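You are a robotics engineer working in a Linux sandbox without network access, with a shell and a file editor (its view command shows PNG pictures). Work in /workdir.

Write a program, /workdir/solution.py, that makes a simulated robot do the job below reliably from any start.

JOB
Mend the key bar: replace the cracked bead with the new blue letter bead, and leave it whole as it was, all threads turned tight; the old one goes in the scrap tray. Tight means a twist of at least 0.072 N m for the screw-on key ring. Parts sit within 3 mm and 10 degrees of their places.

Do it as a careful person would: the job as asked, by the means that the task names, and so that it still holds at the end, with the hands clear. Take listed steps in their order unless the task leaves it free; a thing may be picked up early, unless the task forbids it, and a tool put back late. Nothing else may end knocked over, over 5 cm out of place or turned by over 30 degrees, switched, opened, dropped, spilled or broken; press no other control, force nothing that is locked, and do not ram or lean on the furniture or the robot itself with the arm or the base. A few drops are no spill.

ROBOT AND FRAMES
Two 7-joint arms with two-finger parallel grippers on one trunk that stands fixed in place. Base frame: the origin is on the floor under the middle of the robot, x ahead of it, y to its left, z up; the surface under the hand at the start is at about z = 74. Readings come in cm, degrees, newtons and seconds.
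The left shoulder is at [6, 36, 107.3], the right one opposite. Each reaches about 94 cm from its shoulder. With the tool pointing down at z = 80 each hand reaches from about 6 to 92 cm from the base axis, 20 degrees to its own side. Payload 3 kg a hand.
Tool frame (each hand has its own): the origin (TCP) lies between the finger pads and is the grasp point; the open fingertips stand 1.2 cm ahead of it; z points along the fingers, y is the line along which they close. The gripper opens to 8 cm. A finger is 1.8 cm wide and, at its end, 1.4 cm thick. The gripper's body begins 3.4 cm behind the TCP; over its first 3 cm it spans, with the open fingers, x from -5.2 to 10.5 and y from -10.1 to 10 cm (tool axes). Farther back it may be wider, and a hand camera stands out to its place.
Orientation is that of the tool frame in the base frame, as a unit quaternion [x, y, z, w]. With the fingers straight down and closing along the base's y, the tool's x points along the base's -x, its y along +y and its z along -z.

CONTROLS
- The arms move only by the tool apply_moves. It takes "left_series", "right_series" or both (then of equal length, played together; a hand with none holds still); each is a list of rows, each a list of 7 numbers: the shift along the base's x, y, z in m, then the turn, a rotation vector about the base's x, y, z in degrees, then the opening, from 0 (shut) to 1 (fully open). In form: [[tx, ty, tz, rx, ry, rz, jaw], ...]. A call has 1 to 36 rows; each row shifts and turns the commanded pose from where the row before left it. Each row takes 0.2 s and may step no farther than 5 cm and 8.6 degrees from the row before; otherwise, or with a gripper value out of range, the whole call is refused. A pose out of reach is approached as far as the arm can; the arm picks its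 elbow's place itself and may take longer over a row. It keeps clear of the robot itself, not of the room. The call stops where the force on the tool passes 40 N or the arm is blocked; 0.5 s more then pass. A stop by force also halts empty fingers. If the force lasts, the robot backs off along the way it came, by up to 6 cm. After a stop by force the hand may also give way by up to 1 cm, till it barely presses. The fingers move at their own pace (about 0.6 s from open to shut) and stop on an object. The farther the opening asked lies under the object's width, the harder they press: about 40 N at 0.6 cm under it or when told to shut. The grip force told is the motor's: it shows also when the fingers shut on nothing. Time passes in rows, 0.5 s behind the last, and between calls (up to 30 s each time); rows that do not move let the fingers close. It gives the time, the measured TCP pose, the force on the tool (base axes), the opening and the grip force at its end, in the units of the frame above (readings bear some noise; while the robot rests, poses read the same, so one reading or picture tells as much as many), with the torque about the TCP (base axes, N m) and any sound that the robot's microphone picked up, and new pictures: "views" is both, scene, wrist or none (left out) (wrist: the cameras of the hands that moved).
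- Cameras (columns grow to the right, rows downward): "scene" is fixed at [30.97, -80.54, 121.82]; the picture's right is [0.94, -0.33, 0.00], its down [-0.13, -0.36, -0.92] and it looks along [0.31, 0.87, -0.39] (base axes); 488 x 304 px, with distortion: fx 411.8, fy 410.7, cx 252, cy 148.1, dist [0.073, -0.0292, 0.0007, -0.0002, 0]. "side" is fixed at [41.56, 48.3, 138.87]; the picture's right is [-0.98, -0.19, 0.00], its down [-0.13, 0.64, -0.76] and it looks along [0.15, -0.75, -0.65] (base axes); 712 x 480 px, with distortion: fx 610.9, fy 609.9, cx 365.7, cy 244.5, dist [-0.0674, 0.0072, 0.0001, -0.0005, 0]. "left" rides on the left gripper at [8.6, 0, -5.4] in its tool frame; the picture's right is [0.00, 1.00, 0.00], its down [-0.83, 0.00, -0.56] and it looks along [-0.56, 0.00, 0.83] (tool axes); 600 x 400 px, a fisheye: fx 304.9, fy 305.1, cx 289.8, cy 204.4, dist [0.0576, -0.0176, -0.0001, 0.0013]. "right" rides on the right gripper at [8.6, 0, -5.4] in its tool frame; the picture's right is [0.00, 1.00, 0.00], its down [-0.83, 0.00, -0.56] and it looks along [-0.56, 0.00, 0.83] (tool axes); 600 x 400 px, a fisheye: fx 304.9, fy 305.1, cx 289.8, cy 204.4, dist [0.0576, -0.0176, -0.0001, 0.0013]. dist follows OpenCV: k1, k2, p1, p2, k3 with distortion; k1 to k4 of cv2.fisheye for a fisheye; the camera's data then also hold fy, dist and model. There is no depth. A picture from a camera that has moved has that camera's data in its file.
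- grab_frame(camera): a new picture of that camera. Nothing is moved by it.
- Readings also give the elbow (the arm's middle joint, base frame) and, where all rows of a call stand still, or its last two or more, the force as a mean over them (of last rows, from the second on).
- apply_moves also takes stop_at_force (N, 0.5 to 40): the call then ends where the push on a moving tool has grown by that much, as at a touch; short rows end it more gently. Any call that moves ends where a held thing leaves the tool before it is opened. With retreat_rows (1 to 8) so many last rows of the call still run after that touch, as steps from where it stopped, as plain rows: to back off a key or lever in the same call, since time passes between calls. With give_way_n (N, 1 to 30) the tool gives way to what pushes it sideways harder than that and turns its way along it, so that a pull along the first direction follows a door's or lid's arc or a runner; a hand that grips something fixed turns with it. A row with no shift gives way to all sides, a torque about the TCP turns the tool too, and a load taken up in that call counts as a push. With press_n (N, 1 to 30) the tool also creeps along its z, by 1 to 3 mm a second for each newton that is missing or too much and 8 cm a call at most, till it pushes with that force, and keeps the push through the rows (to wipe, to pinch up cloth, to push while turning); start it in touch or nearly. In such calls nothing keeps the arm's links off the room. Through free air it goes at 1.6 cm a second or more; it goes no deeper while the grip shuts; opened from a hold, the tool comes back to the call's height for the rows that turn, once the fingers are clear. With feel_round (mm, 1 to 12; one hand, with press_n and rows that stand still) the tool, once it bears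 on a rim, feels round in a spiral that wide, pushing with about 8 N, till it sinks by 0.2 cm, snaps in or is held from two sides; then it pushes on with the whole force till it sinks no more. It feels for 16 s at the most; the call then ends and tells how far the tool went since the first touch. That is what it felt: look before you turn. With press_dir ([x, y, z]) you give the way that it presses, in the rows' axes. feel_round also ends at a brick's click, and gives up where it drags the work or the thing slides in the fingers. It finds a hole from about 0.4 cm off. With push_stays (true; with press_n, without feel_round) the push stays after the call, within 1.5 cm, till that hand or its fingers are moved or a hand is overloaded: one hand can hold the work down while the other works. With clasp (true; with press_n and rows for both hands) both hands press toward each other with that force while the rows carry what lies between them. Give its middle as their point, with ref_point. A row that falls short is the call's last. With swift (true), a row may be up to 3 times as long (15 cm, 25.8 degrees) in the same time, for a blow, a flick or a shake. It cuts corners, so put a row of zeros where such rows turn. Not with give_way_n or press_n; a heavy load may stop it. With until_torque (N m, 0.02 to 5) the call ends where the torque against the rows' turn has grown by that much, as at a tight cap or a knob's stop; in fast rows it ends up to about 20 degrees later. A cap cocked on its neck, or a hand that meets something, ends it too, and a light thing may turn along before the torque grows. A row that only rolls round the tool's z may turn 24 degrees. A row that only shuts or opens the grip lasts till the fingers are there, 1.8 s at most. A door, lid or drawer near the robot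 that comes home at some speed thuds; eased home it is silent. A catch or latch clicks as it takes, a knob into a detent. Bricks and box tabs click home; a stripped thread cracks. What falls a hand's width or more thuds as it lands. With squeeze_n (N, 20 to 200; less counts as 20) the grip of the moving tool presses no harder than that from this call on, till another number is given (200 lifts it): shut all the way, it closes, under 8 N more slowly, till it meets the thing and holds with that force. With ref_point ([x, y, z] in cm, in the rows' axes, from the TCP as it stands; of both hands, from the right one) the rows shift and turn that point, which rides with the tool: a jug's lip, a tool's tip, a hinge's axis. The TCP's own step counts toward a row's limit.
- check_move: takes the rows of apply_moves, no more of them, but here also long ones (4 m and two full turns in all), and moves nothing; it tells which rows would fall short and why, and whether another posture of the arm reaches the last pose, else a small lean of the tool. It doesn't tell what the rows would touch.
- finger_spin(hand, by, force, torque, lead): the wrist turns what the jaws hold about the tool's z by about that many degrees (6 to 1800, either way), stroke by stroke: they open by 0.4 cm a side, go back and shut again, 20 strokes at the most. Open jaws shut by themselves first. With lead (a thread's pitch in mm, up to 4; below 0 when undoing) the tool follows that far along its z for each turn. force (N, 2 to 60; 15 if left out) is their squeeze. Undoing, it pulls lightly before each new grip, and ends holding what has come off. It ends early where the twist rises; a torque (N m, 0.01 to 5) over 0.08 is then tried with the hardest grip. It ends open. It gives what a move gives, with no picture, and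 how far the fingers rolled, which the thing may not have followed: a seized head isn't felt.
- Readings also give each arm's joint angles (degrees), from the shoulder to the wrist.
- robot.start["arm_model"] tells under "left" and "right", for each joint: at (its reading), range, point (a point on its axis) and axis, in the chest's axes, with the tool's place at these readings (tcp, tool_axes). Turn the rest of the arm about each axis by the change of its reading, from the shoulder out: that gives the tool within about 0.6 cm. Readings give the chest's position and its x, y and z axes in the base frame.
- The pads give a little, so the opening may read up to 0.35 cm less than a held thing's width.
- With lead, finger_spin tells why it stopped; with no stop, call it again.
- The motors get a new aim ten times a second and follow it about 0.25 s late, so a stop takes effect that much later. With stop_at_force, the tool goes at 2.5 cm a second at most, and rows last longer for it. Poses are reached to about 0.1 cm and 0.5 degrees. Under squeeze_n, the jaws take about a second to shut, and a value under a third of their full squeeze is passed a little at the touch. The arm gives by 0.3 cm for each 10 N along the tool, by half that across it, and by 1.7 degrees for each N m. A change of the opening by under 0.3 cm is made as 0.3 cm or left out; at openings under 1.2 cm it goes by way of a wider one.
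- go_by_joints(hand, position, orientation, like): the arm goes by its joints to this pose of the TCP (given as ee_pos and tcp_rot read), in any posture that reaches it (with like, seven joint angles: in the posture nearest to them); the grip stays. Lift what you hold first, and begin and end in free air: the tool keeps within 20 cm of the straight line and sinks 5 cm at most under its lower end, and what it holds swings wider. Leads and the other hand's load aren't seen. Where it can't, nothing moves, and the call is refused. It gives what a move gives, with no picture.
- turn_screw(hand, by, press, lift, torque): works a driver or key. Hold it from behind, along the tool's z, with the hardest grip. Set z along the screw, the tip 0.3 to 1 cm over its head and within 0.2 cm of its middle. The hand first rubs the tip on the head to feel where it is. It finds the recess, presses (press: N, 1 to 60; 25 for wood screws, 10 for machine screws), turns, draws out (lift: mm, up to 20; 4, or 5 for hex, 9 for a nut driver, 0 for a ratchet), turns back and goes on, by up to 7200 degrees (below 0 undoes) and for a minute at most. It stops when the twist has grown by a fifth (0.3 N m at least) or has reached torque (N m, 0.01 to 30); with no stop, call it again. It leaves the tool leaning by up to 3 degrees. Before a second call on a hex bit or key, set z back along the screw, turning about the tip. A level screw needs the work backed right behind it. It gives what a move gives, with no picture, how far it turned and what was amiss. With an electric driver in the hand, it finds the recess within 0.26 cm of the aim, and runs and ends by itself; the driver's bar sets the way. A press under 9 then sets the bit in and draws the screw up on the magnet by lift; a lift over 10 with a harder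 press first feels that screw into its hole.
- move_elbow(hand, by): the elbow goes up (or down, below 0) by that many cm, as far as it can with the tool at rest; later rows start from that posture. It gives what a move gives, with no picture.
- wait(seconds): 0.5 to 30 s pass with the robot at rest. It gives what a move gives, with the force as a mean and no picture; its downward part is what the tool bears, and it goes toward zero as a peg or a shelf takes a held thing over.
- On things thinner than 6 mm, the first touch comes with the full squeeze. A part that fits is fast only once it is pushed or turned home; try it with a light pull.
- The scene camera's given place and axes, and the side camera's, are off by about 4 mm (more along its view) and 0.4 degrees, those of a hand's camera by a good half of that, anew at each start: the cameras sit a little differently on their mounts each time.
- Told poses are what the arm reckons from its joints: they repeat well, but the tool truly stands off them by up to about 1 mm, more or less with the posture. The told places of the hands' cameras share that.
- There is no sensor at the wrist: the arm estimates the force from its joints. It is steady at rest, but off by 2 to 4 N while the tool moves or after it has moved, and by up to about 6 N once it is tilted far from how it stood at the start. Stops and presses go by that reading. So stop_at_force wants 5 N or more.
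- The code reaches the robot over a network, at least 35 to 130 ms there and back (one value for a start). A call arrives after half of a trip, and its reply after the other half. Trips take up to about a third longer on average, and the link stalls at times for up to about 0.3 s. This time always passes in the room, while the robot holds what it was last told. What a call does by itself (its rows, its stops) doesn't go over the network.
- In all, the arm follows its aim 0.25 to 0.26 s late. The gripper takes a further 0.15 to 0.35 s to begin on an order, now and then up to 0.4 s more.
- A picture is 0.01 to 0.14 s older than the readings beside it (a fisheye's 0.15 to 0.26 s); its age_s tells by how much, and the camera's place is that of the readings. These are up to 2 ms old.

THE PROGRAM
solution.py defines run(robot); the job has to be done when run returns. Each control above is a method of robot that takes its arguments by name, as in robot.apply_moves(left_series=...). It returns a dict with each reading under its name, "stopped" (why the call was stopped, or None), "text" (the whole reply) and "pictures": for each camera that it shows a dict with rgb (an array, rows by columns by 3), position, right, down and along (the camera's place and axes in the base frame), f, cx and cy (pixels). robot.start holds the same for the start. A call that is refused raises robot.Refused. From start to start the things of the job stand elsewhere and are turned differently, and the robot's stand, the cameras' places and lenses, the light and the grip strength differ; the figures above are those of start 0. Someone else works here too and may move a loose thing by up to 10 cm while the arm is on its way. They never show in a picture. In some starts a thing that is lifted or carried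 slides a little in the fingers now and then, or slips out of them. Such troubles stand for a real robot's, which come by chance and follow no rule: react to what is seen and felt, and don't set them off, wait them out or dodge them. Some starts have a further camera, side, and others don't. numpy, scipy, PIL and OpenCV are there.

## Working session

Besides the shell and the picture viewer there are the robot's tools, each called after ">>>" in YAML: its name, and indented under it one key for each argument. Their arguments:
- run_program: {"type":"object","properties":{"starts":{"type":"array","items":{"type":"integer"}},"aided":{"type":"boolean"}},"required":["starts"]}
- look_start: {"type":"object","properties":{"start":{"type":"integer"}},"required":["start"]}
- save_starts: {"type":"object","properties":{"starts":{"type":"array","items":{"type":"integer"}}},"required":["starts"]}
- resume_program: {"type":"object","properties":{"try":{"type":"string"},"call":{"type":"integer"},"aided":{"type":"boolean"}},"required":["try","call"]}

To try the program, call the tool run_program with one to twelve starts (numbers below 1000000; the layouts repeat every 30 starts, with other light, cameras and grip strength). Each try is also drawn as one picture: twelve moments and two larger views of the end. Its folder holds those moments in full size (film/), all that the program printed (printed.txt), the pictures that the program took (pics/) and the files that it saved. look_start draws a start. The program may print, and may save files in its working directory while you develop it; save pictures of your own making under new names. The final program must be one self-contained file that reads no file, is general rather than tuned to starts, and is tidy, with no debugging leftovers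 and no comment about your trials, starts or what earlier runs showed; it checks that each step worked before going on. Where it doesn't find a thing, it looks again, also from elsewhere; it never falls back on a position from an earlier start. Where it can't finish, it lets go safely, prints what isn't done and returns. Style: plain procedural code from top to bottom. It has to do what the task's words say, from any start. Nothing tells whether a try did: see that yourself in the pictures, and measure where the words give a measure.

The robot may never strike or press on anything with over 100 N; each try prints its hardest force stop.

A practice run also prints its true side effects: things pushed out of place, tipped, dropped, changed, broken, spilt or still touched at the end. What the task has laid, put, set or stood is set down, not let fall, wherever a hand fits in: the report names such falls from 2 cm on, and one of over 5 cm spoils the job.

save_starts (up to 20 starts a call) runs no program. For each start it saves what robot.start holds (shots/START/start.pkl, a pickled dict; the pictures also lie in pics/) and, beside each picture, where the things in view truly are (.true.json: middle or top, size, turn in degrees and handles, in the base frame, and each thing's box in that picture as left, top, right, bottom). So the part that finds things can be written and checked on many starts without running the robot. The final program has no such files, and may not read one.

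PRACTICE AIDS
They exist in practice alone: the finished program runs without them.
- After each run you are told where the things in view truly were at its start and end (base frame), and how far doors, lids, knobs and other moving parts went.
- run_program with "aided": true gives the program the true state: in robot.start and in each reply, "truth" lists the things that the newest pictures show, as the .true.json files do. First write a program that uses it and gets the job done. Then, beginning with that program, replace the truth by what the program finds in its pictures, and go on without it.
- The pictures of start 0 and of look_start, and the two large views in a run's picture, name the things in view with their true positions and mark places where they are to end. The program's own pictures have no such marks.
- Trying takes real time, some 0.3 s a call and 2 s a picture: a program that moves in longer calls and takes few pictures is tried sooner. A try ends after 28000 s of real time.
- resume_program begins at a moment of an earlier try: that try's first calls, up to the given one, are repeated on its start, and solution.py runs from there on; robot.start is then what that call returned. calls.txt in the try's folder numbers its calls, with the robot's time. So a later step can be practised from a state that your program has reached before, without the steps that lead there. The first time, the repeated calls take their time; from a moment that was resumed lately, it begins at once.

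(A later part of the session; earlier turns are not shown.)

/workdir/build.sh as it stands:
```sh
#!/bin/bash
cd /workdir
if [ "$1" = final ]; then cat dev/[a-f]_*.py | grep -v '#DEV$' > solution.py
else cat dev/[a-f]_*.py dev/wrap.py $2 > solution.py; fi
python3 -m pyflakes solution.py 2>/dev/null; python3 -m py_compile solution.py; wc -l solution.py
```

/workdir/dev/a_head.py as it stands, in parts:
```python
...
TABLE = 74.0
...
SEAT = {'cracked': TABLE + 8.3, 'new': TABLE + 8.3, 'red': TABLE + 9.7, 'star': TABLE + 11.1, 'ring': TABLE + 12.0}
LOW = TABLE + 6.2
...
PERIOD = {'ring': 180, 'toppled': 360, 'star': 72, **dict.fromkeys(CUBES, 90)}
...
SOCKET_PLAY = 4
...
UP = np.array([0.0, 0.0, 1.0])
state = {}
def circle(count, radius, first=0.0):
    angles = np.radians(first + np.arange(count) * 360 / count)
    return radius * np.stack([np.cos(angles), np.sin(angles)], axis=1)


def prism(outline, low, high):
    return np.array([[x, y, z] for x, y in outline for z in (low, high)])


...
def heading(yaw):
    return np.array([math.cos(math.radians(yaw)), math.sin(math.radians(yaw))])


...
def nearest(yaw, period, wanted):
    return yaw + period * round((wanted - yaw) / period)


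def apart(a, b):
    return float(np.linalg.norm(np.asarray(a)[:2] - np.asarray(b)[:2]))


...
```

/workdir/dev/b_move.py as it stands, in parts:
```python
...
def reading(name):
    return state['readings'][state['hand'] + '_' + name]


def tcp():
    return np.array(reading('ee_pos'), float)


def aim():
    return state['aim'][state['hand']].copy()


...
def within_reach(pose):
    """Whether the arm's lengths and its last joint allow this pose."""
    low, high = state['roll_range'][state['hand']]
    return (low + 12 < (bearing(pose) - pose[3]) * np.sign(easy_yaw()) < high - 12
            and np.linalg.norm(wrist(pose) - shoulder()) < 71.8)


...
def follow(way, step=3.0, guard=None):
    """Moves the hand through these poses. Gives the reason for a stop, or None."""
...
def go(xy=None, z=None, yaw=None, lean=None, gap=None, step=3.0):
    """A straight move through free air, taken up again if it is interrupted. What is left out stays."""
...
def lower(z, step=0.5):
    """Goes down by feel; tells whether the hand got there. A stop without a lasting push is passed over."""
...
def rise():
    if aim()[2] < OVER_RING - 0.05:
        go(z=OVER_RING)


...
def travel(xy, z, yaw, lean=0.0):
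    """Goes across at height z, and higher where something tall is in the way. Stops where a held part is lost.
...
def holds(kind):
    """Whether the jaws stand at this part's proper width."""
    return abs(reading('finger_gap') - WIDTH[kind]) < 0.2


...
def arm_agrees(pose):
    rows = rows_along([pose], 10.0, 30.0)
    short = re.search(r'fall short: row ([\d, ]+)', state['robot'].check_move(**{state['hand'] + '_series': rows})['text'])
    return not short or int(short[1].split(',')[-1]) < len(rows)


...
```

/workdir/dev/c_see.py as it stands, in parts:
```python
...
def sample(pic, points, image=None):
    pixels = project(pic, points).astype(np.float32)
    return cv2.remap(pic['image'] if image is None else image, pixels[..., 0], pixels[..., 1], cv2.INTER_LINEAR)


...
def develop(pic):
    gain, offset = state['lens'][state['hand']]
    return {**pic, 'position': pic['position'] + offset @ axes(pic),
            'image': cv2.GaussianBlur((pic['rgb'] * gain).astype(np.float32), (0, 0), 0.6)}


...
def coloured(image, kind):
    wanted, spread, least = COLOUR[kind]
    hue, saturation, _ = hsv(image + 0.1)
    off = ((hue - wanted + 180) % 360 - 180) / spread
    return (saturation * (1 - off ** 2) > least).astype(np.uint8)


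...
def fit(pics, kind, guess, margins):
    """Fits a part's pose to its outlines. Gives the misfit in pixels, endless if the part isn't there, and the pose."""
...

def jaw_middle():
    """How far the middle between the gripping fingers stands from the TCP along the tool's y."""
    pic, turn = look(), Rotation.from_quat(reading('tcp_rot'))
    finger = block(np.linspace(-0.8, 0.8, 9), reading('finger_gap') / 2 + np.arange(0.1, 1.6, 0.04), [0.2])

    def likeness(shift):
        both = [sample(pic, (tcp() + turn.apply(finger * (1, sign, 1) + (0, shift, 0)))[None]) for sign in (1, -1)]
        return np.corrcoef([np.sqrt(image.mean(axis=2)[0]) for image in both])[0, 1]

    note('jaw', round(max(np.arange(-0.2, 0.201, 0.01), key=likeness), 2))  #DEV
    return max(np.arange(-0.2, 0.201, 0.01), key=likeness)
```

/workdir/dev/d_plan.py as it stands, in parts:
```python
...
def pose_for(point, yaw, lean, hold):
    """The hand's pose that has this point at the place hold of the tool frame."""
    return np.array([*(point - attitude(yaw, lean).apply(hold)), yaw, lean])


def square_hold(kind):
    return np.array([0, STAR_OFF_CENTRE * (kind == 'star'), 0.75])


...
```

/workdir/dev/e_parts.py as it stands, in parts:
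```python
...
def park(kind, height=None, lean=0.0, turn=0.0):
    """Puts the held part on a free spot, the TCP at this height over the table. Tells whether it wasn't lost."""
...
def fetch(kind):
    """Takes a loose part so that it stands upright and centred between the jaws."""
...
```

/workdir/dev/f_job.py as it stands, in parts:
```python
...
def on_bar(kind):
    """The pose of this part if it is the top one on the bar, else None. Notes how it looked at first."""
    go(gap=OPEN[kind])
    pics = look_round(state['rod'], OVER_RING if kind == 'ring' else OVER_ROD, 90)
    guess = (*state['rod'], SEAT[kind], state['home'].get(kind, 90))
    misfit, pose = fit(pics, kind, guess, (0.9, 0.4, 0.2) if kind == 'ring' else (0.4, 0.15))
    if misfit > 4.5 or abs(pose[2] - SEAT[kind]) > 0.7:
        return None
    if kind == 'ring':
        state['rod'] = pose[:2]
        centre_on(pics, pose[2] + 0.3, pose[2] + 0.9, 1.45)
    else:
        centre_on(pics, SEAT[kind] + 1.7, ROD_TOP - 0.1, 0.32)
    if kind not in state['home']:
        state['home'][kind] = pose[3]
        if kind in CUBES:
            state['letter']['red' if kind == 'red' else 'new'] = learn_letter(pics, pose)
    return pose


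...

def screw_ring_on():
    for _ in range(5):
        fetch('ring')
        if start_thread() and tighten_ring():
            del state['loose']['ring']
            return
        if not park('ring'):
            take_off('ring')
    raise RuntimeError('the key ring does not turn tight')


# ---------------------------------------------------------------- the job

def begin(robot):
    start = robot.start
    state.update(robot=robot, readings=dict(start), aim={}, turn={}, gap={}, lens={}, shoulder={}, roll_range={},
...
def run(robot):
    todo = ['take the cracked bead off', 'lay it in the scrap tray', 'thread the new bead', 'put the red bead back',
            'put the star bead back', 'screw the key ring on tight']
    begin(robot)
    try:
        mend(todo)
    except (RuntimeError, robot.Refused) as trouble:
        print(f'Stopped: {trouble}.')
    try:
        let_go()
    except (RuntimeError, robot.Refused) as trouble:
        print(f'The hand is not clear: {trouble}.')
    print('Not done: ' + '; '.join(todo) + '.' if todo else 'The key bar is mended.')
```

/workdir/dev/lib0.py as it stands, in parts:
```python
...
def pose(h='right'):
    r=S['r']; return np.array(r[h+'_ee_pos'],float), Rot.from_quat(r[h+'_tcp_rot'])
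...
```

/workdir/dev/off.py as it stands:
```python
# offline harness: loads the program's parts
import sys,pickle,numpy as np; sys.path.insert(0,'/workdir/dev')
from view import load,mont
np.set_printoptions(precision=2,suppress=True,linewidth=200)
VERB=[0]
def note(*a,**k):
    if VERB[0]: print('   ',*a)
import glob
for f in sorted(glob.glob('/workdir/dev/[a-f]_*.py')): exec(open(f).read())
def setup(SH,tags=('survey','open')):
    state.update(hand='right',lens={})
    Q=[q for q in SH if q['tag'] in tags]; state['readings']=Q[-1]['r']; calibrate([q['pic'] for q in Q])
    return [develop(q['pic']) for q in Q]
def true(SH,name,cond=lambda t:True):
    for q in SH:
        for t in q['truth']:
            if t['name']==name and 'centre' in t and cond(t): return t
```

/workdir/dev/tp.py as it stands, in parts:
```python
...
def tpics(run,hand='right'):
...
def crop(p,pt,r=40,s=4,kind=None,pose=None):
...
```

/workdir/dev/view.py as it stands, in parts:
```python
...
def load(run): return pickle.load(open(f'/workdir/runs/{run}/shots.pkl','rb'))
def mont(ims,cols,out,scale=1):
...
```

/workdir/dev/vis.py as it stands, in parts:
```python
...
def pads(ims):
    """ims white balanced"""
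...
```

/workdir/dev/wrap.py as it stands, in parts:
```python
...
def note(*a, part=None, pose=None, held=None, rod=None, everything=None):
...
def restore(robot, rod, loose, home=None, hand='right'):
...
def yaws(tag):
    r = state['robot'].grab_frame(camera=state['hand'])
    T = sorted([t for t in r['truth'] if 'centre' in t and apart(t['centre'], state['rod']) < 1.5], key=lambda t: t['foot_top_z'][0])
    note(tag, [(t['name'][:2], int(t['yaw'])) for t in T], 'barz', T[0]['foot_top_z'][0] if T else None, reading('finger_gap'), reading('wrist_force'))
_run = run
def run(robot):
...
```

```bash
cd /workdir && cat > /tmp/t.py <<'E'
exec(open('/workdir/dev/tp.py').read())
import re
ims=[]
for d in sorted(glob.glob('runs/01[1259]_start*')):
    run=d[5:]
    try: P=tpics(run)
    except Exception: continue
    K=sorted(P); log=open(f'runs/{run}/log.txt').read()
    m=re.search(r' rod \[(.*?)\]',log)
    if not m: continue
    rod=np.array([float(x) for x in re.findall(r'-?\d+\.\d*',m[1])])
    pairs=[(a,b) for a,b in zip(K,K[1:]) if b-a<=3 and all(abs(P[k]['position'][2]-98.1)<.3 and abs(apart(P[k]['position'],rod)-8.6)<.7 for k in (a,b)) and apart(P[a]['position'],P[b]['position'])>8]
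    e=re.search(r"right \[.*'star b', (-?[\d.]+), (\d+)",log)
    out=[]
    for (a,b),tr in ((pairs[0],-90),(pairs[-1],float(e[1]) if e and len(pairs)>1 else None)):
        if tr is None: continue
        pics=[develop(P[k]) for k in (a,b)]
        mis,p=fit(pics,'star',(*rod,85.1,90),(.4,.15))
        out.append(f"{mis:.1f} {p-(*rod,85.1,0)} true {nearest(tr+180,72,p[3])}")
    if len(ims)<12 and run[:3]=='015': ims+=[crop(P[k],np.array([*rod,85.5]),35,3,'star over red',p).copy() for k in (a,b)]
    print(run,*out)
mont(ims,6,'v/a.png')
E
python3 /tmp/t.py
```

```text
011_start0 3.2 [ 0.13 -0.24 -0.95 57.  ] true 90 2.5 [ 0.1   0.24 -1.18 99.22] true 91.0
011_start5 3.6 [ 0.13  0.   -0.75 93.84] true 90 3.5 [ 0.13 -0.04 -0.77 94.64] true 91.0
012_start11 3.8 [ 0.15 -0.18 -0.8  57.42] true 90
012_start14 4.3 [  0.16  -0.21  -0.96 110.43] true 90 0.8 [-0.07 -0.01 -0.26 92.7 ] true 92.0
012_start16 4.0 [ 0.19  0.3  -1.12 54.25] true 90
012_start17 3.8 [ 0.12 -0.12 -1.01 84.23] true 90 4.4 [  0.14  -0.25  -0.86 106.36] true 87.0
012_start19 4.5 [  0.16  -0.26  -0.85 110.54] true 90 3.2 [ 0.16 -0.09 -0.69 94.67] true 96.0
012_start3 4.5 [ 0.11 -0.04 -0.7  93.84] true 90
012_start4 5.2 [ 0.16 -0.16 -1.09 99.72] true 90
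012_start6 6.8 [  0.08   0.26  -1.85 110.04] true 90
012_start7 3.4 [ 0.12  0.02 -0.81 85.25] true 90 1.1 [-0.05  0.03 -0.24 94.17] true 93.0
012_start9 3.7 [ 0.11 -0.21 -0.81 57.74] true 90 3.2 [ 0.12  0.03 -0.67 96.79] true 91.0Traceback (most recent call last):
  File "/tmp/t.py", line 20, in <module>
    if len(ims)<12 and run[:3]=='015': ims+=[crop(P[k],np.array([*rod,85.5]),35,3,'star over red',p).copy() for k in (a,b)]
                                             ~~~~^^^^^^^^^^^^^^^^^^^^^^^^^^^^^^^^^^^^^^^^^^^^^^^^^^^
  File "<string>", line 22, in crop
  File "<string>", line 98, in shape_at
KeyError: 'star over red'
```

View /workdir/v/a.png

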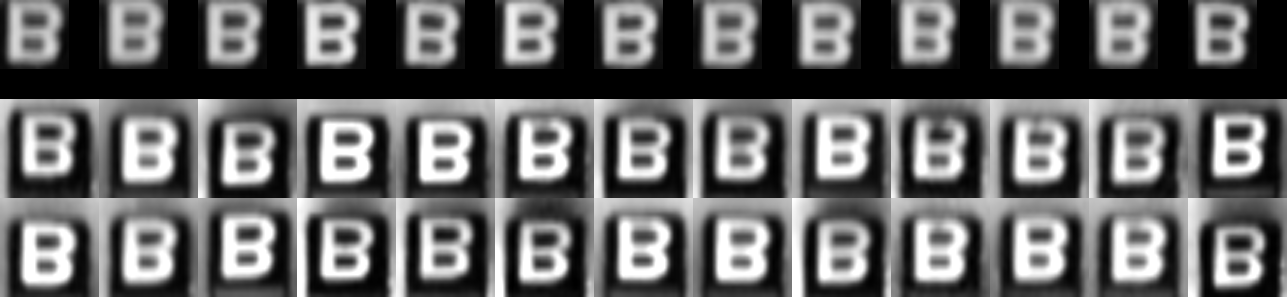

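```bash
cd /workdir && cat > /tmp/coll2.py <<'E'
exec(open('/workdir/dev/tp.py').read())
import re
D=[]
for d in sorted(glob.glob('runs/01[1259]_start*')):
    run=d[5:]
    try: P=tpics(run)
    except Exception: continue
    K=sorted(P); log=open(f'runs/{run}/log.txt').read()
    m=re.search(r' rod \[(.*?)\]',log)
    if not m: continue
    rod=np.array([float(x) for x in re.findall(r'-?\d+\.\d*',m[1])])
    pairs=[(a,b) for a,b in zip(K,K[1:]) if b-a<=3 and all(abs(P[k]['position'][2]-98.1)<.3 and abs(apart(P[k]['position'],rod)-8.6)<.7 for k in (a,b)) and apart(P[a]['position'],P[b]['position'])>8]
    e=re.search(r"right \[.*'star b', (-?[\d.]+), (\d+).*screw",log)
    for (a,b),tr in ((pairs[0],-78 if run[:3]=='019' else -90),(pairs[-1],float(e[1]) if e and len(pairs)>1 else None)):
        if tr is None: continue
        pics=[develop(P[k]) for k in (a,b)]
        mis,ring=fit(pics,'ring',(*rod,86,90),(.9,.4,.2))
        if mis>3: continue
        for p in pics: p['rgb']=np.zeros((400,600,0))
        D.append((run,pics,ring,nearest(tr+180,72,90)))
pickle.dump(D,open('/tmp/D2.pkl','wb')); print(len(D))
E
python3 /tmp/coll2.py; cat > /tmp/t.py <<'E'
exec(open('/workdir/dev/tp.py').read())
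D=pickle.load(open('/tmp/D2.pkl','rb')); ims=[]
for run,pics,ring,tr in [d for d in D if abs(d[3]-90)>5]+D[:2]:
    print(run,tr,ring)
    st=np.arange(-2,2,.02); g=np.dstack([*np.meshgrid(ring[0]+st,ring[1]+st),np.full((200,200),ring[2]-.3)])
    for p in pics:
        im=sample(p,g); o=np.clip(im*150,0,255).astype(np.uint8)
        cs,_=cv2.findContours(coloured(im,'star over red'),cv2.RETR_LIST,cv2.CHAIN_APPROX_NONE); cv2.drawContours(o,cs,-1,(0,255,0),1)
        for q in circle(5,1.29,tr-90): cv2.circle(o,tuple((q/.02+100).astype(int).tolist()),2,(255,255,0),-1)
        ims.append(o)
mont(ims[0::2]+ims[1::2],len(ims)//2,'v/a.png')
E
python3 /tmp/t.py
```

```text
35
012_start19 96.0 [63.52 -6.43 86.   94.56]
015_start11 102.0 [73.53 -6.61 85.96 92.06]
015_start13 103.0 [73.61 -1.41 85.93 90.15]
015_start14 78.0 [73.53 -1.43 85.81 90.93]
015_start4 56.0 [78.52 -1.57 85.84 90.52]
019_start11 102 [73.55 -6.64 85.91 89.49]
011_start0 90 [ 58.57 -16.48  85.93  91.95]
011_start0 91.0 [ 58.54 -16.44  86.   147.54]
```

View /workdir/v/a.png

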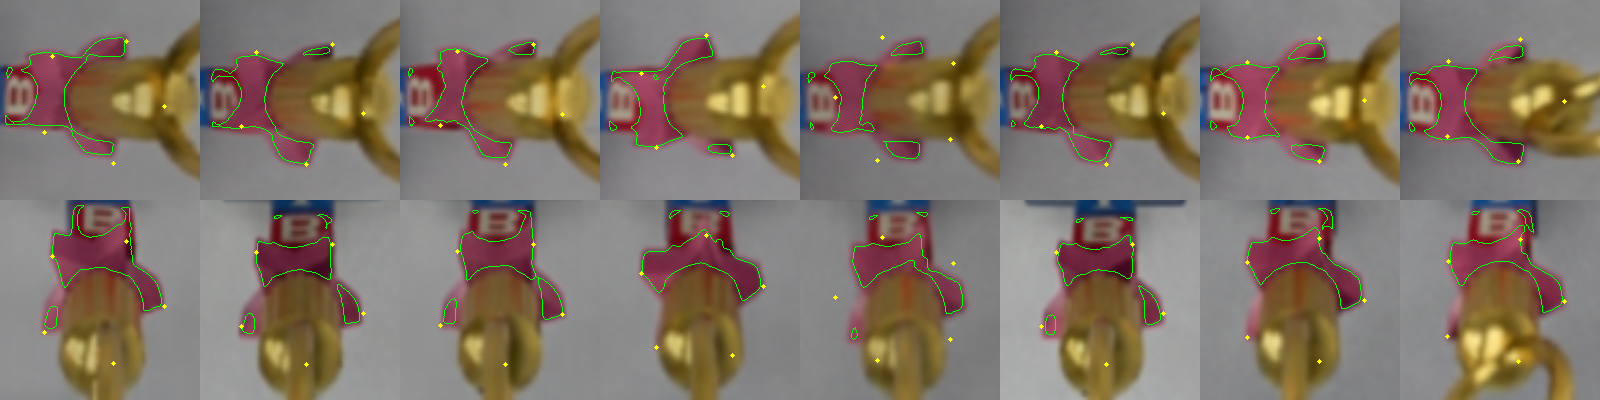

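```bash
cd /workdir && cat > /tmp/t.py <<'E'
exec(open('/workdir/dev/tp.py').read())
D=pickle.load(open('/tmp/D2.pkl','rb'))
def star_yaw(pics, ring, r=1.05, lat=.85, dz=.45):
    angles, pink = [], []
    for pic in pics:
        spots = circle(120, r)
        clear = np.abs(spots @ pic['right'][:2]) > lat
        image = sample(pic, prism(ring[:2] + spots[clear], ring[2] - dz, ring[2] - dz)[None, ::2])[0]
        angles += (np.arange(120)[clear] * 3).tolist()
        pink += ((image[:, 0] - image[:, 1]) / image.sum(axis=1)).tolist()
    return max(range(54, 126), key=lambda yaw: np.corrcoef(pink, np.cos(np.radians(5 * (np.array(angles) - yaw + 90))))[0, 1])
for r,lat,dz in ((1.05,.85,.45),(1.1,.9,.45),(1.15,.9,.45),(1.15,.9,.6),(1.15,.9,.3),(1.2,.85,.45),(1.0,.8,.45)):
    e=[star_yaw(p,ring,r,lat,dz)-(92 if tr==56 else tr) for run,p,ring,tr in D]
    print(r,lat,dz,np.mean(e).round(1),np.std(e).round(1),np.array(e).astype(int))
print(np.array([d[3] for d in D]).astype(int))
E
python3 /tmp/t.py
```

```text
1.05 0.85 0.45 -1.0 0.9 [-2 -1  0 -3 -1 -1 -1 -1 -3 -1 -1 -2 -1 -1  0 -1  0 -1  1 -2 -2  0 -1 -3 -1 -1 -1 -1 -1 -1  0 -1 -1 -1  1]
1.1 0.9 0.45 -1.1 1.2 [-2 -1  0 -4 -1 -1  0 -1 -3 -1 -3 -2 -1 -1 -1 -1  1 -1  2 -1 -2  0 -2 -3 -1 -1 -1 -1 -2 -1  0 -1 -2 -1  2]
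1.15 0.9 0.45 -1.0 1.3 [-2 -1  0 -4 -1 -1  0 -1 -4 -1 -3 -2 -1 -1 -1  0  2 -1  2 -1 -2  0 -1 -3 -1 -1 -1 -1 -2 -1  0 -1 -2 -1  2]
1.15 0.9 0.6 0.7 1.0 [-1  0  1 -2  1  1  1  1 -1  1 -1  0  1  0  2  1  2  1  2  0  0  0  0  0  1  2  1  1  0  1  1  0  1  2  3]
1.15 0.9 0.3 -3.5 2.3 [-4 -2 -2 -9 -4 -4 -2 -4 -7 -3 -8 -5 -4 -3 -4 -2  2 -4  2 -4 -4 -1 -3 -6 -3 -4 -4 -4 -5 -4 -2 -3 -5 -4  2]
1.2 0.85 0.45 -0.6 1.1 [-1  0  0 -3  0 -1  0  0 -2  0 -3 -2 -1 -1 -1  0  2 -1  2 -1 -1  0  0 -2  0  0  0 -1 -1 -1 -1  0 -1 -1  2]
1.0 0.8 0.45 -1.1 0.8 [-2 -2  0 -3 -1 -1 -1 -2 -2 -2  0 -2 -1 -1 -1 -1  0 -1  0 -2 -2  1 -2 -2 -1 -1 -1 -1 -1 -1 -1 -1 -1 -1  0]
[ 90  91  90  91  90  90  90  90  87  90  96  90  90  90  90  90  91  90 102  90  90 103  90  78  90  90  88  90  90  90  56  90  90  90 102]
```

```bash
cd /workdir && python3 - <<'E'
s=open('/workdir/dev/c_see.py').read()
def rep(a,b,c=1):
    global s
    assert a in s, a
    s=s.replace(a,b,c)
rep('''def jaw_middle():''','''def star_under(pics, ring):
    """The yaw of the star bead, from those of its tips that show beside the ring's cap."""
    angles, pink, spots = [], [], circle(120, 1.05)
    for pic in pics:
        clear = np.abs(spots @ pic['right'][:2]) > 0.85
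        image = sample(pic, np.pad(spots[clear], ((0, 0), (0, 1)))[None] + ring[:3] - 0.55 * UP)[0]
        angles += (3 * np.flatnonzero(clear)).tolist()
        pink += ((image[:, 0] - image[:, 1]) / image.sum(axis=1)).tolist()
    return max(range(54, 126), key=lambda yaw: np.corrcoef(pink, np.cos(5 * np.radians(np.array(angles) + 90 - yaw)))[0, 1])


def jaw_middle():''')
open('/workdir/dev/c_see.py','w').write(s)
s=open('/workdir/dev/f_job.py').read()
rep('''        state['rod'] = pose[:2]
''','''        state['rod'], state['star yaw'] = pose[:2], star_under(pics, pose)
        state['home'].setdefault('stack', state['star yaw'])
        note('star yaw', state['star yaw'])  #DEV
''')
rep('''

# ---------------------------------------------------------------- the job
''','''

def pinch(kind, z, yaw, wanted, lift):
    """Grips the beads at height z from the side, which squares cubes, and turns them from this yaw to the wanted one."""
    def beside(yaw, up=0.0, back=0.0):
        return pose_for(np.array([*(state['rod'] - back * heading(yaw)), z + up]), yaw, -60, square_hold(kind) - 0.35 * UP)

    for turn in (0, -PERIOD[kind]):
        first, last = yaw + turn, wanted + turn
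        if all(within_reach(pose) and arm_agrees(pose) for pose in (beside(first), beside(last), beside(first, 0, 4))):
            go(xy=beside(first, 0, 4)[:2], yaw=first, lean=-60, gap=4.5)
            if lower(beside(first)[2], step=1.0) and not follow([beside(first)], 1.0):
                go(gap=0)
                note('pinch', kind, first, last, reading('finger_gap'))  #DEV
                follow([beside(first, lift), beside(last, lift), beside(last)], 0.2)
                go(gap=4.5)
                follow([beside(last, 0, 4)], 1.0)
            rise()
            return


def square_up():
    """The beads spin freely, and the ring may have jolted them: turns them back in line. Tells whether they are.

    A bead that is turned drags the others along unless it is lifted."""
    wanted = state['home']['stack'] - SOCKET_PLAY / 2
    pinch('red', SEAT['red'], state['home']['red'] - 1.5 * SOCKET_PLAY, wanted, 0)
    for attempt in range(4):
        if on_bar('ring') is None:
            return False
        star = nearest(state['star yaw'], PERIOD['star'], wanted)
        if abs(star - wanted) < 4 or attempt == 3:
            return abs(star - wanted) < 8
        pinch('star', SEAT['star'] + 0.4, star, wanted, 0.25)


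# ---------------------------------------------------------------- the job
''')
rep('''    screw_ring_on()
    todo.pop(0)
''','''    screw_ring_on()
    todo.pop(0)
    if square_up():
        todo.pop(0)
''')
rep("'screw the key ring on tight']","'screw the key ring on tight', 'turn the beads in line']")
open('/workdir/dev/f_job.py','w').write(s)
E
cat > dev/x_sq.py <<'E'
def DEVRUN(robot):
    restore(robot, (73.5,-6.55), {})
    state['home']['stack'] = 90
    on_bar('ring'); yaws('start')
    note(square_up()); yaws('squared')
    pinch('red', 84.0+.6, 88, 100, .25); yaws('red twisted')
    on_bar('ring'); pinch('star', 85.5, state['star yaw'], 68, .25); yaws('star twisted')
    note(square_up()); yaws('squared')
    pinch('star', 85.5, 88, 118, .25); yaws('star twisted')
    note(square_up()); yaws('squared')
    for xy in ((58.5,-21.5),(58.5,-1.5),(78.5,-21.5),(78.5,-1.5),(68.5,-11.5)):
        P = [pose_for(np.array([*xy, 84.]), y, -60, (0,0,.4)) for y in (-20,0,16,50,70,88,100,112,124)]
        note(xy, [int(within_reach(p)) for p in P], [int(arm_agrees(p)) for p in P])
E
./build.sh dev dev/x_sq.py
```

```text
1347 solution.py
```

>>> resume_program:
  try: "015_start11"
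  call: 537
  aided: true

```text
start 11: the program ran to its end; ended at 986 s after 237 calls; force stops 0; side effects: none; picture: runs/020_start11/film.png
truly, at the start (base frame, cm): bead bar middle [73.5, -6.5, 81.0], turned -90.0 degrees; flower bead middle [73.5, -6.5, 77.6], turned -90.0 degrees; letter bead middle [73.5, -6.5, 78.8], turned -90.0 degrees; letter bead middle [73.5, -6.5, 80.2], turned -90.0 degrees; letter bead middle [73.5, -6.5, 81.6], turned -90.0 degrees; letter bead middle [87.1, -0.8, 74.7], turned -139.0 degrees; letter bead middle [73.5, -6.5, 84.4], turned -90.0 degrees; star bead middle [73.6, -6.5, 85.5], turned -90.0 degrees; screw-on key ring middle [73.5, -6.6, 88.0], turned -90.0 degrees; cracked bead middle [73.5, -6.5, 83.0], turned -90.0 degrees; scrap tray top [71.5, 13.5, 74.4], turned -90.0 degrees; spare bead middle [70.5, -19.6, 75.6], turned -89.0 degrees; spare bead middle [70.5, -28.8, 75.6], turned -86.0 degrees; felt bead board middle [70.5, -26.5, 74.5], turned -90.0 degrees; capsule cup middle [60.5, -44.0, 75.3], turned -90.0 degrees; scrap tray middle [71.5, 13.5, 75.1], turned -90.0 degrees
truly, at the end (base frame, cm): bead bar middle [73.5, -6.5, 81.0], turned -94.0 degrees; flower bead middle [73.5, -6.6, 77.6], turned -94.0 degrees; letter bead middle [73.5, -6.6, 78.8], turned -94.0 degrees; letter bead middle [73.5, -6.6, 80.2], turned -94.0 degrees; letter bead middle [73.4, -6.6, 81.6], turned -94.0 degrees; letter bead middle [73.4, -6.6, 83.0], turned 178.0 degrees; letter bead middle [73.5, -6.6, 84.4], turned -82.0 degrees; star bead middle [73.7, -6.5, 85.5], turned -95.0 degrees; screw-on key ring middle [73.5, -6.6, 88.0], turned -91.0 degrees; cracked bead middle [71.5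, 13.4, 75.1], turned -179.0 degrees; scrap tray top [71.5, 13.5, 74.4], turned -90.0 degrees; spare bead middle [70.5, -19.6, 75.6], turned -89.0 degrees; scrap tray middle [71.5, 13.5, 75.1], turned -90.0 degrees; felt bead board middle [70.5, -26.5, 74.5], turned -90.0 degrees; spare bead middle [70.5, -28.8, 75.6], turned -86.0 degrees; leaflet middle [102.5, -16.1, 87.3], turned -91.0 degrees
```

```bash
cd /workdir && sed -E "s/\('[a-z]+', (-?[0-9]+)\)/\1/g" runs/020_start11/log.txt | grep -v " side \| fit \| rod " | cut -c1-150 | tail -52
```

```text
755 #10 lens [172.1  165.   180.93] [-0.16  0.08  0.23]
755 #10 tray [71.5  12.95 74.4  90.  ] 0.73
765 #17 star yaw 103
765 #18 start [-92, -91, -91, -91, -91, 179, -92, -78, -89] barz 75.2 3.7 [1.7, -1.0, -0.9]
776 #25 pinch red 87.0 88.0 1.4
790 #36 star yaw 103
800 #43 pinch star 103 88.0 2.3
814 #54 star yaw 89
814 #54 True
814 #55 squared [-93, -93, -93, -93, -93, 177, -94, -94, -91] barz 75.2 3.7 [0.0, 0.1, -1.8]
824 #62 pinch red 88 100 2.35
829 #67 red twisted [-87, -86, -86, -86, -86, -175, -85, -82, -84] barz 75.2 4.55 [2.0, -0.7, -3.8]
837 #74 star yaw 99
847 #81 pinch star 99 68 2.27
853 #86 star twisted [-93, -96, -96, -96, -96, 174, -102, -112, -91] barz 75.2 4.47 [0.8, -0.6, -4.4]
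861 #93 pinch red 87.0 88.0 1.4
875 #104 star yaw 80
884 #111 pinch star 80 88.0 2.3
898 #122 star yaw 88
898 #122 True
898 #123 squared [-87, -89, -89, -89, -89, -178, -87, -96, -84] barz 75.2 3.7 [1.1, 1.3, -2.4]
907 #130 pinch star 88 118 2.3
913 #135 star twisted [-86, -86, -86, -86, -86, -173, -68, -65, -84] barz 75.2 4.5 [0.1, -2.1, -2.9]
922 #142 pinch red 87.0 88.0 1.8
935 #153 star yaw 113
944 #160 pinch star 113 88.0 2.27
959 #171 star yaw 92
968 #178 pinch star 92 88.0 2.3
982 #189 star yaw 89
982 #189 True
982 #190 squared [-94, -94, -94, -94, -94, 178, -82, -95, -91] barz 75.2 3.7 [1.3, -0.4, -0.3]
982 #199 (58.5, -21.5) [1, 1, 1, 1, 1, 1, 1, 1, 1] [1, 1, 0, 1, 1, 1, 1, 1, 1]
982 #208 (58.5, -1.5) [1, 1, 1, 1, 1, 1, 1, 1, 1] [1, 1, 1, 1, 1, 1, 1, 1, 1]
982 #217 (78.5, -21.5) [1, 1, 1, 1, 1, 1, 1, 0, 0] [1, 1, 1, 1, 1, 1, 1, 1, 0]
982 #226 (78.5, -1.5) [1, 1, 1, 1, 1, 1, 1, 0, 0] [1, 1, 1, 1, 1, 1, 1, 0, 0]
982 #235 (68.5, -11.5) [1, 1, 1, 1, 1, 1, 1, 1, 1] [1, 1, 1, 1, 1, 1, 1, 1, 1]
982 #235 right [('bead b', -94.0, 0, 75.2), ('flower', -94.0, 0, 77.2), ('letter', -94.0, 0, 78.1), ('letter', -94.0, 0, 79.5), ('letter', -94.0, 0, 8
982 #235 scene [('bead b', -94.0, 0, 75.2), ('flower', -94.0, 0, 77.2), ('letter', -94.0, 0, 78.1), ('letter', -94.0, 0, 79.5), ('letter', -94.0, 0, 8
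982 #235 END
```

```bash
cd /workdir && python3 - <<'E'
s=open('/workdir/dev/f_job.py').read()
i=s.index('def pinch('); j=s.index('# ---------------------------------------------------------------- the job')
s=s[:i]+'''def pinch(kind, z, yaw, wanted, lift):
    """Grips the beads at height z from the side and turns them from this yaw to the wanted one.

    The grip also squares the cubes. Tells whether they lay flat on the pads."""
    def beside(yaw, up=0.0, back=0.0):
        return pose_for(np.array([*(state['rod'] - back * heading(yaw)), z + up]), yaw, -60, square_hold(kind) - 0.35 * UP)

    for first, last in ((yaw, wanted), (yaw - PERIOD[kind], wanted - PERIOD[kind])):
        if all(within_reach(pose) and arm_agrees(pose) for pose in (beside(first), beside(last), beside(first, 0, 4))):
            go(xy=beside(first, 0, 4)[:2], yaw=first, lean=-60, gap=4.5)
            if lower(beside(first)[2], step=1.0) and not follow([beside(first)], 1.0):
                go(gap=0)
                follow([beside(first, lift), beside(last, lift), beside(last)], 0.2)
            square = holds(kind)
            note('pinch', kind, first, last, reading('finger_gap'))  #DEV
            go(gap=4.5)
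            go(xy=beside(aim()[3], 0, 4)[:2], step=1.0)
            rise()
            return square
    return False


def square_up():
    """The beads spin freely, and the ring may have jolted them: turns them back in line. Tells whether they are.

    A bead that is turned drags the others along unless it is lifted."""
    wanted, cubes = state['home']['stack'] - SOCKET_PLAY / 2, state['home']['red'] - 1.5 * SOCKET_PLAY
    for _ in range(4):
        square, cubes = pinch('red', SEAT['red'], cubes, wanted, 0), wanted
        if on_bar('ring') is None:
            return False
        star = nearest(state['star yaw'], PERIOD['star'], wanted)
        if abs(star - wanted) < 4.5:
            return square
        pinch('star', SEAT['star'] + 0.4, star, wanted, 0.25)
    return False


'''+s[j:]
open('/workdir/dev/f_job.py','w').write(s)
s=open('/workdir/dev/wrap.py').read()
s=s.replace('''_run = run''','''def let_fall(kind, xy, z, yaw, lean):
    travel(xy, max(z, LOW), yaw, lean); lower(z); go(gap=5); state['held'] = None
    state['loose'][kind] = np.array([*tcp()[:2], TABLE, 0]); rise(); go(lean=0); note('=== FELL', kind, held=kind)
def shot(tag):
    from PIL import Image
    Image.fromarray(state['robot'].grab_frame(camera='scene')['pictures']['scene']['rgb']).save(f'{tag}.png')
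_run = run''')
open('/workdir/dev/wrap.py','w').write(s)
E
cat > dev/x_top.py <<'E'
def DEVRUN(robot):
    restore(robot, (68.5,-6.5), dict(ring=(66.6,2.2)))
    on_bar('star')
    for xy, yaw in (((60,5),0), ((60,5),90), ((62,4),170), ((58,-12),-50), (None,0)):
        fetch('ring'); note('=== HAVE', held='ring')
        if xy: let_fall('ring', xy, 80, yaw, 50)
    park('ring')
E
./build.sh dev dev/x_top.py
```

```text
1351 solution.py
```

>>> resume_program:
  try: "015_start16"
  call: 117
  aided: true

```text
start 16: the program ran to its end; ended at 448 s after 233 calls; force stops 0; side effects: none; picture: runs/021_start16/film.png
truly, at the start (base frame, cm): bead bar middle [68.5, -6.5, 81.0], turned -90.0 degrees; flower bead middle [68.5, -6.5, 77.6], turned -90.0 degrees; letter bead middle [68.5, -6.5, 78.8], turned -90.0 degrees; letter bead middle [68.5, -6.5, 80.2], turned -90.0 degrees; letter bead middle [68.5, -6.5, 81.6], turned -90.0 degrees; letter bead middle [73.7, -4.0, 74.7], turned 67.0 degrees; letter bead middle [68.5, -6.5, 84.4], turned -90.0 degrees; star bead middle [68.6, -6.5, 85.5], turned -90.0 degrees; screw-on key ring middle [68.5, -6.6, 88.0], turned -90.0 degrees; cracked bead middle [68.5, -6.5, 83.0], turned -90.0 degrees; scrap tray top [66.5, 13.5, 74.4], turned -90.0 degrees; spare bead middle [65.5, -28.8, 75.6], turned -86.0 degrees; scrap tray middle [66.5, 13.5, 75.1], turned -90.0 degrees; spare bead middle [65.5, -19.6, 75.6], turned -89.0 degrees; felt bead board middle [65.5, -26.5, 74.5], turned -90.0 degrees; capsule cup middle [55.5, -44.0, 75.3], turned -90.0 degrees
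truly, at the end (base frame, cm): bead bar middle [68.5, -6.5, 81.0], turned -86.0 degrees; flower bead middle [68.5, -6.5, 77.6], turned -87.0 degrees; letter bead middle [68.5, -6.5, 78.8], turned -87.0 degrees; letter bead middle [68.5, -6.5, 80.2], turned -87.0 degrees; letter bead middle [68.5, -6.5, 81.6], turned -87.0 degrees; letter bead middle [73.7, -4.0, 74.7], turned 67.0 degrees; letter bead middle [68.5, -6.5, 84.4], turned -87.0 degrees; star bead middle [68.6, -6.5, 85.5], turned -86.0 degrees; screw-on key ring middle [63.0, 2.4, 74.6], turned -102.0 degrees; cracked bead middle [68.5, -6.5, 83.0], turned -87.0 degrees; scrap tray top [66.5, 13.6, 74.4], turned -90.0 degrees; scrap tray middle [66.5, 13.6, 75.1], turned -90.0 degrees; spare bead middle [65.5, -19.6, 75.6], turned -89.0 degrees; felt bead board middle [65.5, -26.5, 74.5], turned -90.0 degrees; leaflet middle [96.6, -3.4, 87.3], turned -75.0 degrees; spare bead middle [65.5, -28.8, 75.6], turned -86.0 degrees
 in <genexpr>
    if all(follow([goal], step) for _ in range(3)):
           ~~~~~~^^^^^^^^^^^^^^
  File "solution.py", line 223, in follow
    reply = state['robot'].apply_moves(**{hand + '_series': rows[first:first + 36]}, **options)
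  File "solution.py", line 1303, in f
    try: r = getattr(s.r, name)(**k)
             ~~~~~~~~~~~~~~~~~~^^^^^
           ~~~~~~~~~~~~^^
Refused: row 1 steps farther than a row can; nothing moved
```

```bash
cd /workdir && grep -v " side " runs/021_start16/log.txt | cut -c1-170 | head -90
```

```text
154 #11 lens [190.   190.   221.15] [ 0.   -0.24  0.38]
154 #11 tray [66.5  13.25 74.4  90.  ] 0.88
164 #18 fit star [68.62 -6.68 84.87 94.24] 1.7  ERR [ 0.02 -0.18 -0.23  0.24] tilt0
170 #24 fit ring [ 66.41   1.86  74.2  -86.93] 4.1  ERR [-0.19 -0.34  1.   78.07] tilt99
170 #24 fit toppled [ 67.02   1.5   73.78 -69.58] 1.1  ERR [ 0.42 -0.7   0.58 95.42] tilt99
176 #30 fit ring [ 66.29   1.66  73.46 -96.68] 4.9  ERR [-0.31 -0.54  0.26 68.32] tilt99
176 #30 fit toppled [ 66.95   1.42  73.83 -71.76] 1.3  ERR [ 0.35 -0.78  0.63 93.24] tilt99
176 #30 nochoice 4 6 inf
176 #31 choice 466 0.8 [ 66.95   1.42  75.31 -71.76   0.  ] 4.2 [0.   0.   0.75] 0.0
195 #43 gripped ring 0.32 26.4 0.02  HELD [-0.23  0.75 -2.03] yaw-74.0 tilt70
195 #44 choice 100 0.0 [ 61.     3.5   75.31 180.     0.  ] 1.82 0.0
209 #49 setting ring 0.01 [-4.2, -1.2, 4.5]  HELD [ 0.61  0.05 -2.02] yaw178.0 tilt70
218 #56 fit ring [60.93  1.62 74.17 27.1 ] 4.3  ERR [ -0.07  -0.48   0.97 -70.9 ] tilt99
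218 #56 fit toppled [  60.59    1.94   73.53 -171.26] 1.1  ERR [-0.41 -0.16  0.33 90.74] tilt99
225 #63 fit toppled [  60.6     1.84   73.65 -169.68] 2.0  ERR [-0.4  -0.26  0.45 92.32] tilt99
225 #64 choice 4 2.3 [ 60.67   1.86  75.59  10.32 -28.  ] 4.2 [0.55 0.   0.88] 58 0.0
239 #74 gripped ring 2.47 26.1 -0.03  HELD [ 0.4   0.21 -2.36] yaw99.0 tilt98
239 #75 choice 76 2.0 [ 59.5    1.5   76.67 100.32  58.  ] 3.97 0.0
249 #79 setting ring 0.02 [-1.6, 4.0, 3.9]  HELD [ 0.08 -0.85 -2.79] yaw-153.0 tilt12
257 #86 fit ring [ 60.96  -2.1   73.93 -89.28] 4.1  ERR [-0.44  0.    0.73 69.72] tilt99
257 #86 fit toppled [ 61.83  -2.79  73.72 -64.89] 1.1  ERR [ 0.43 -0.69  0.52 94.11] tilt99
264 #93 fit ring [ 61.14  -2.53  73.3  -89.23] 4.5  ERR [-0.26 -0.43  0.1  69.77] tilt99
264 #93 fit toppled [ 61.79  -2.78  73.81 -65.07] 1.8  ERR [ 0.39 -0.68  0.61 93.93] tilt99
264 #93 nochoice 4 6 inf
264 #94 choice 522 0.1 [ 61.79  -2.78  75.31 114.93   0.  ] 4.2 [0.   0.   0.75] 0.0
276 #102 gripped ring 2.47 26.4 -0.04  HELD [-0.35  0.78 -2.07] yaw-158.0 tilt99
276 #103 choice 100 0.0 [61.    3.5  75.31  0.    0.  ] 3.97 0.0
286 #107 setting ring -0.05 [-1.6, 1.2, 2.5]  HELD [ 0.71  0.05 -2.06] yaw87.0 tilt99
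293 #114 fit toppled [  61.24    3.44   73.64 -179.67] 1.2  ERR [-0.46 -0.16  0.44 93.33] tilt99
299 #120 fit toppled [  61.29    3.43   73.63 -179.58] 2.2  ERR [-0.41 -0.17  0.43 93.42] tilt99
299 #121 choice 4 2.4 [ 61.37   3.43  75.59   0.42 -28.  ] 4.2 [0.55 0.   0.88] 58 0.0
309 #129 gripped ring 2.47 26.3 -0.04  HELD [ 0.43  0.14 -2.35] yaw90.0 tilt98
309 #130 choice 74 2.0 [59.5   1.5  76.67 90.42 58.  ] 3.97 0.0
316 #132 STOP stopped in row 7 (right hand): the held thing left the tool; the comma  [59.44, 1.52, 77.64] [1.3, 4.1, 0.7]
316 #133 setting ring 0.97 [1.3, 4.1, 0.7]  HELD [ 0.46 -1.42 -4.44] yaw-81.0 tilt100
316 #134 LOST ring [59.44  1.52 77.64]  HELD [ 0.36 -1.42 -4.04] yaw-77.0 tilt91
324 #141 fit ring [59.31 -0.38 72.85 -8.37] 3.5  ERR [-0.59 -0.48 -0.35 69.63] tilt99
324 #141 fit toppled [60.58  0.17 73.49 13.97] 1.7  ERR [ 0.68  0.07  0.29 91.97] tilt99
330 #148 fit ring [59.41 -0.27 73.22 34.81] 5.6  ERR [ -0.49  -0.37   0.02 -67.19] tilt99
330 #148 fit toppled [60.65  0.21 73.63 11.96] 2.6  ERR [ 0.75  0.11  0.43 89.96] tilt99
330 #148 nochoice 2 6 inf
330 #149 choice 554 0.4 [60.65  0.21 75.31 11.96  0.  ] 4.2 [0.   0.   0.75] 0.0
347 #161 gripped ring 0.32 25.8 -0.05  HELD [-0.43 -0.03 -1.96] yaw11.0 tilt77
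347 #162 choice 100 0.0 [ 61.     3.5   75.31 180.     0.  ] 1.82 0.0
358 #166 setting ring -0.03 [-1.5, -0.2, 4.1]  HELD [ 0.37  0.1  -1.98] yaw-180.0 tilt77
367 #173 fit ring [60.85  0.95 74.51 18.08] 3.7  ERR [ -0.35  -0.55   1.21 -65.92] tilt98
367 #173 fit toppled [ 60.65   1.42  73.8  171.81] 1.2  ERR [-0.55 -0.08  0.5  87.81] tilt98
374 #180 fit ring [ 60.8    0.82  73.58 192.51] 4.3  ERR [ -0.4   -0.68   0.28 -71.49] tilt98
374 #180 fit toppled [ 60.64   1.43  73.78 171.55] 1.9  ERR [-0.56 -0.07  0.48 87.55] tilt98
374 #181 choice 4 2.4 [ 60.71   1.42  75.59  -8.45 -28.  ] 4.2 [0.55 0.   0.88] 58 0.0
385 #187 gripped ring 0.37 26.1 -0.01  HELD [ 1.19 -0.16 -2.18] yaw-9.0 tilt76
385 #188 choice 78 2.0 [ 61.     3.5   76.67 231.55  58.  ] 1.87 0.0
401 #192 STOP stopped in row 6 (right hand): the force on the tool changed by as muc  [61.03, 3.52, 77.49] [-2.4, 0.9, -0.1]
402 #193 STOP stopped in row 6 (right hand): the force on the tool changed by as muc  [61.02, 3.51, 77.49] [-2.5, 1.1, 0.1]
402 #194 setting ring 0.82 [-2.5, 1.1, 0.1]  HELD [-0.02  0.29 -3.59] yaw-128.0 tilt10
413 #201 fit ring [61.42  3.99 73.72 54.59] 1.2  ERR [ 0.22 -0.11 -0.28  2.59] tilt0
413 #201 fit toppled [62.45  5.27 73.17 57.53] 7.8  ERR [   1.25    1.17   -0.83 -174.47] tilt0
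413 #202 choice 2 0.2 [61.42  3.99 75.62 54.59  0.  ] 3.7 [0.   0.   0.75] 0.0
420 #208 fit ring [61.43  4.12 73.72 47.51] 1.7  ERR [ 0.23  0.02 -0.28 -4.49] tilt0
420 #208 fit toppled [61.91  5.17 74.76 58.3 ] 9.1  ERR [   0.71    1.07    0.76 -173.7 ] tilt0
434 #220 gripped ring 1.41 25.7 -0.02  HELD [-0.11  0.02 -1.6 ] yaw-128.0 tilt0
434 #221 === HAVE  HELD [-0.11  0.02 -1.6 ] yaw-128.0 tilt0
446 #227 === FELL ring  HELD [  2.47  -2.36 -18.65] yaw-102.0 tilt99
448 #230 REFUSED apply_moves row 1 steps farther than a row can; nothing moved {'right_series': [[0.0, 0.0, 0.0, 0.0, 0.0, 22.499999999999996, 0.625], [0.0, 0.0, 0.0, -1.
448 #230 Traceback (most recent call last):
  File "solution.py", line 1337, in run
    try: (DEVRUN if 'DEVRUN' in globals() else _run)(Wrap(robot))
         ~~~~~~~~~~~~~~~~~~~~~~~~~~~~~~~~~~~~~~~~~~~^^^^^^^^^^^^^
  File "solution.py", line 1349, in DEVRUN
    fetch('ring'); note('=== HAVE', held='ring')
    ~~~~~^^^^^^^^
  File "solution.py", line 885, in fetch
    pics, shape, top = locate(kind)
                       ~~~~~~^^^^^^
  File "solution.py", line 788, in locate
    pics = look_round(over(place), OVER_RING, viewing_yaw(place, change))
  File "solution.py", line 596, in look_round
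    go(yaw=yaw)
    ~~^^^^^^^^^
  File "solution.py", line 243, in go
    if all(follow([goal], step) for _ in range(3)):
       ~~~^^^^^^^^^^^^^^^^^^^^^^^^^^^^^^^^^^^^^^^^
  File "solution.py", line 243, in <genexpr>
    if all(follow([goal], step) for _ in range(3)):
           ~~~~~~^^^^^^^^^^^^^^
  File "solution.py", line 223, in follow
    reply = state['robot'].apply_moves(**{hand + '_series': rows[first:first + 36]}, **options)
  File "solution.py", line 1303, in f
    try: r = getattr(s.r, name)(**k)
             ~~~~~~~~~~~~~~~~~~^^^^^
```

```bash
cd /workdir && tail -14 runs/021_start16/calls.txt | cut -c1-250; ls runs/021_start16/pics | tail -4; python3 - <<'E'
import json,glob,numpy as np
for f in sorted(glob.glob('/workdir/runs/021_start16/pics/*_right.json'))[-5:]:
    p=json.load(open(f)); print(f[-14:],p['position'],p['right'],p['along'])
E
```

```text
336 433.6 s apply_moves
337 433.7 s grab_frame
338 433.8 s grab_frame
339 437.6 s apply_moves
340 441.7 s apply_moves
341 443.0 s apply_moves
342 444.7 s apply_moves
343 445.9 s apply_moves
344 445.9 s grab_frame
345 446.8 s apply_moves
346 447.5 s apply_moves
347 447.9 s grab_frame
348 448.1 s grab_frame
349 448.2 s grab_frame
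392_right.json
392_right.png
393_scene.json
393_scene.png
379_right.json [55.64, -2.2, 81.03] [-0.7372, 0.6757, 0.0009] [0.3793, 0.4149, -0.827]
380_right.json [55.64, -2.2, 81.03] [-0.7372, 0.6756, 0.0009] [0.3793, 0.4149, -0.827]
387_right.json [56.1, 4.0, 100.9] [-0.2243, 0.9742, -0.0231] [0.0573, -0.0105, -0.9983]
390_right.json [56.32, 3.65, 100.92] [-0.2241, 0.9743, -0.0226] [0.0581, -0.0098, -0.9983]
392_right.json [56.32, 3.66, 100.93] [-0.2241, 0.9743, -0.0226] [0.0582, -0.0097, -0.9983]
```

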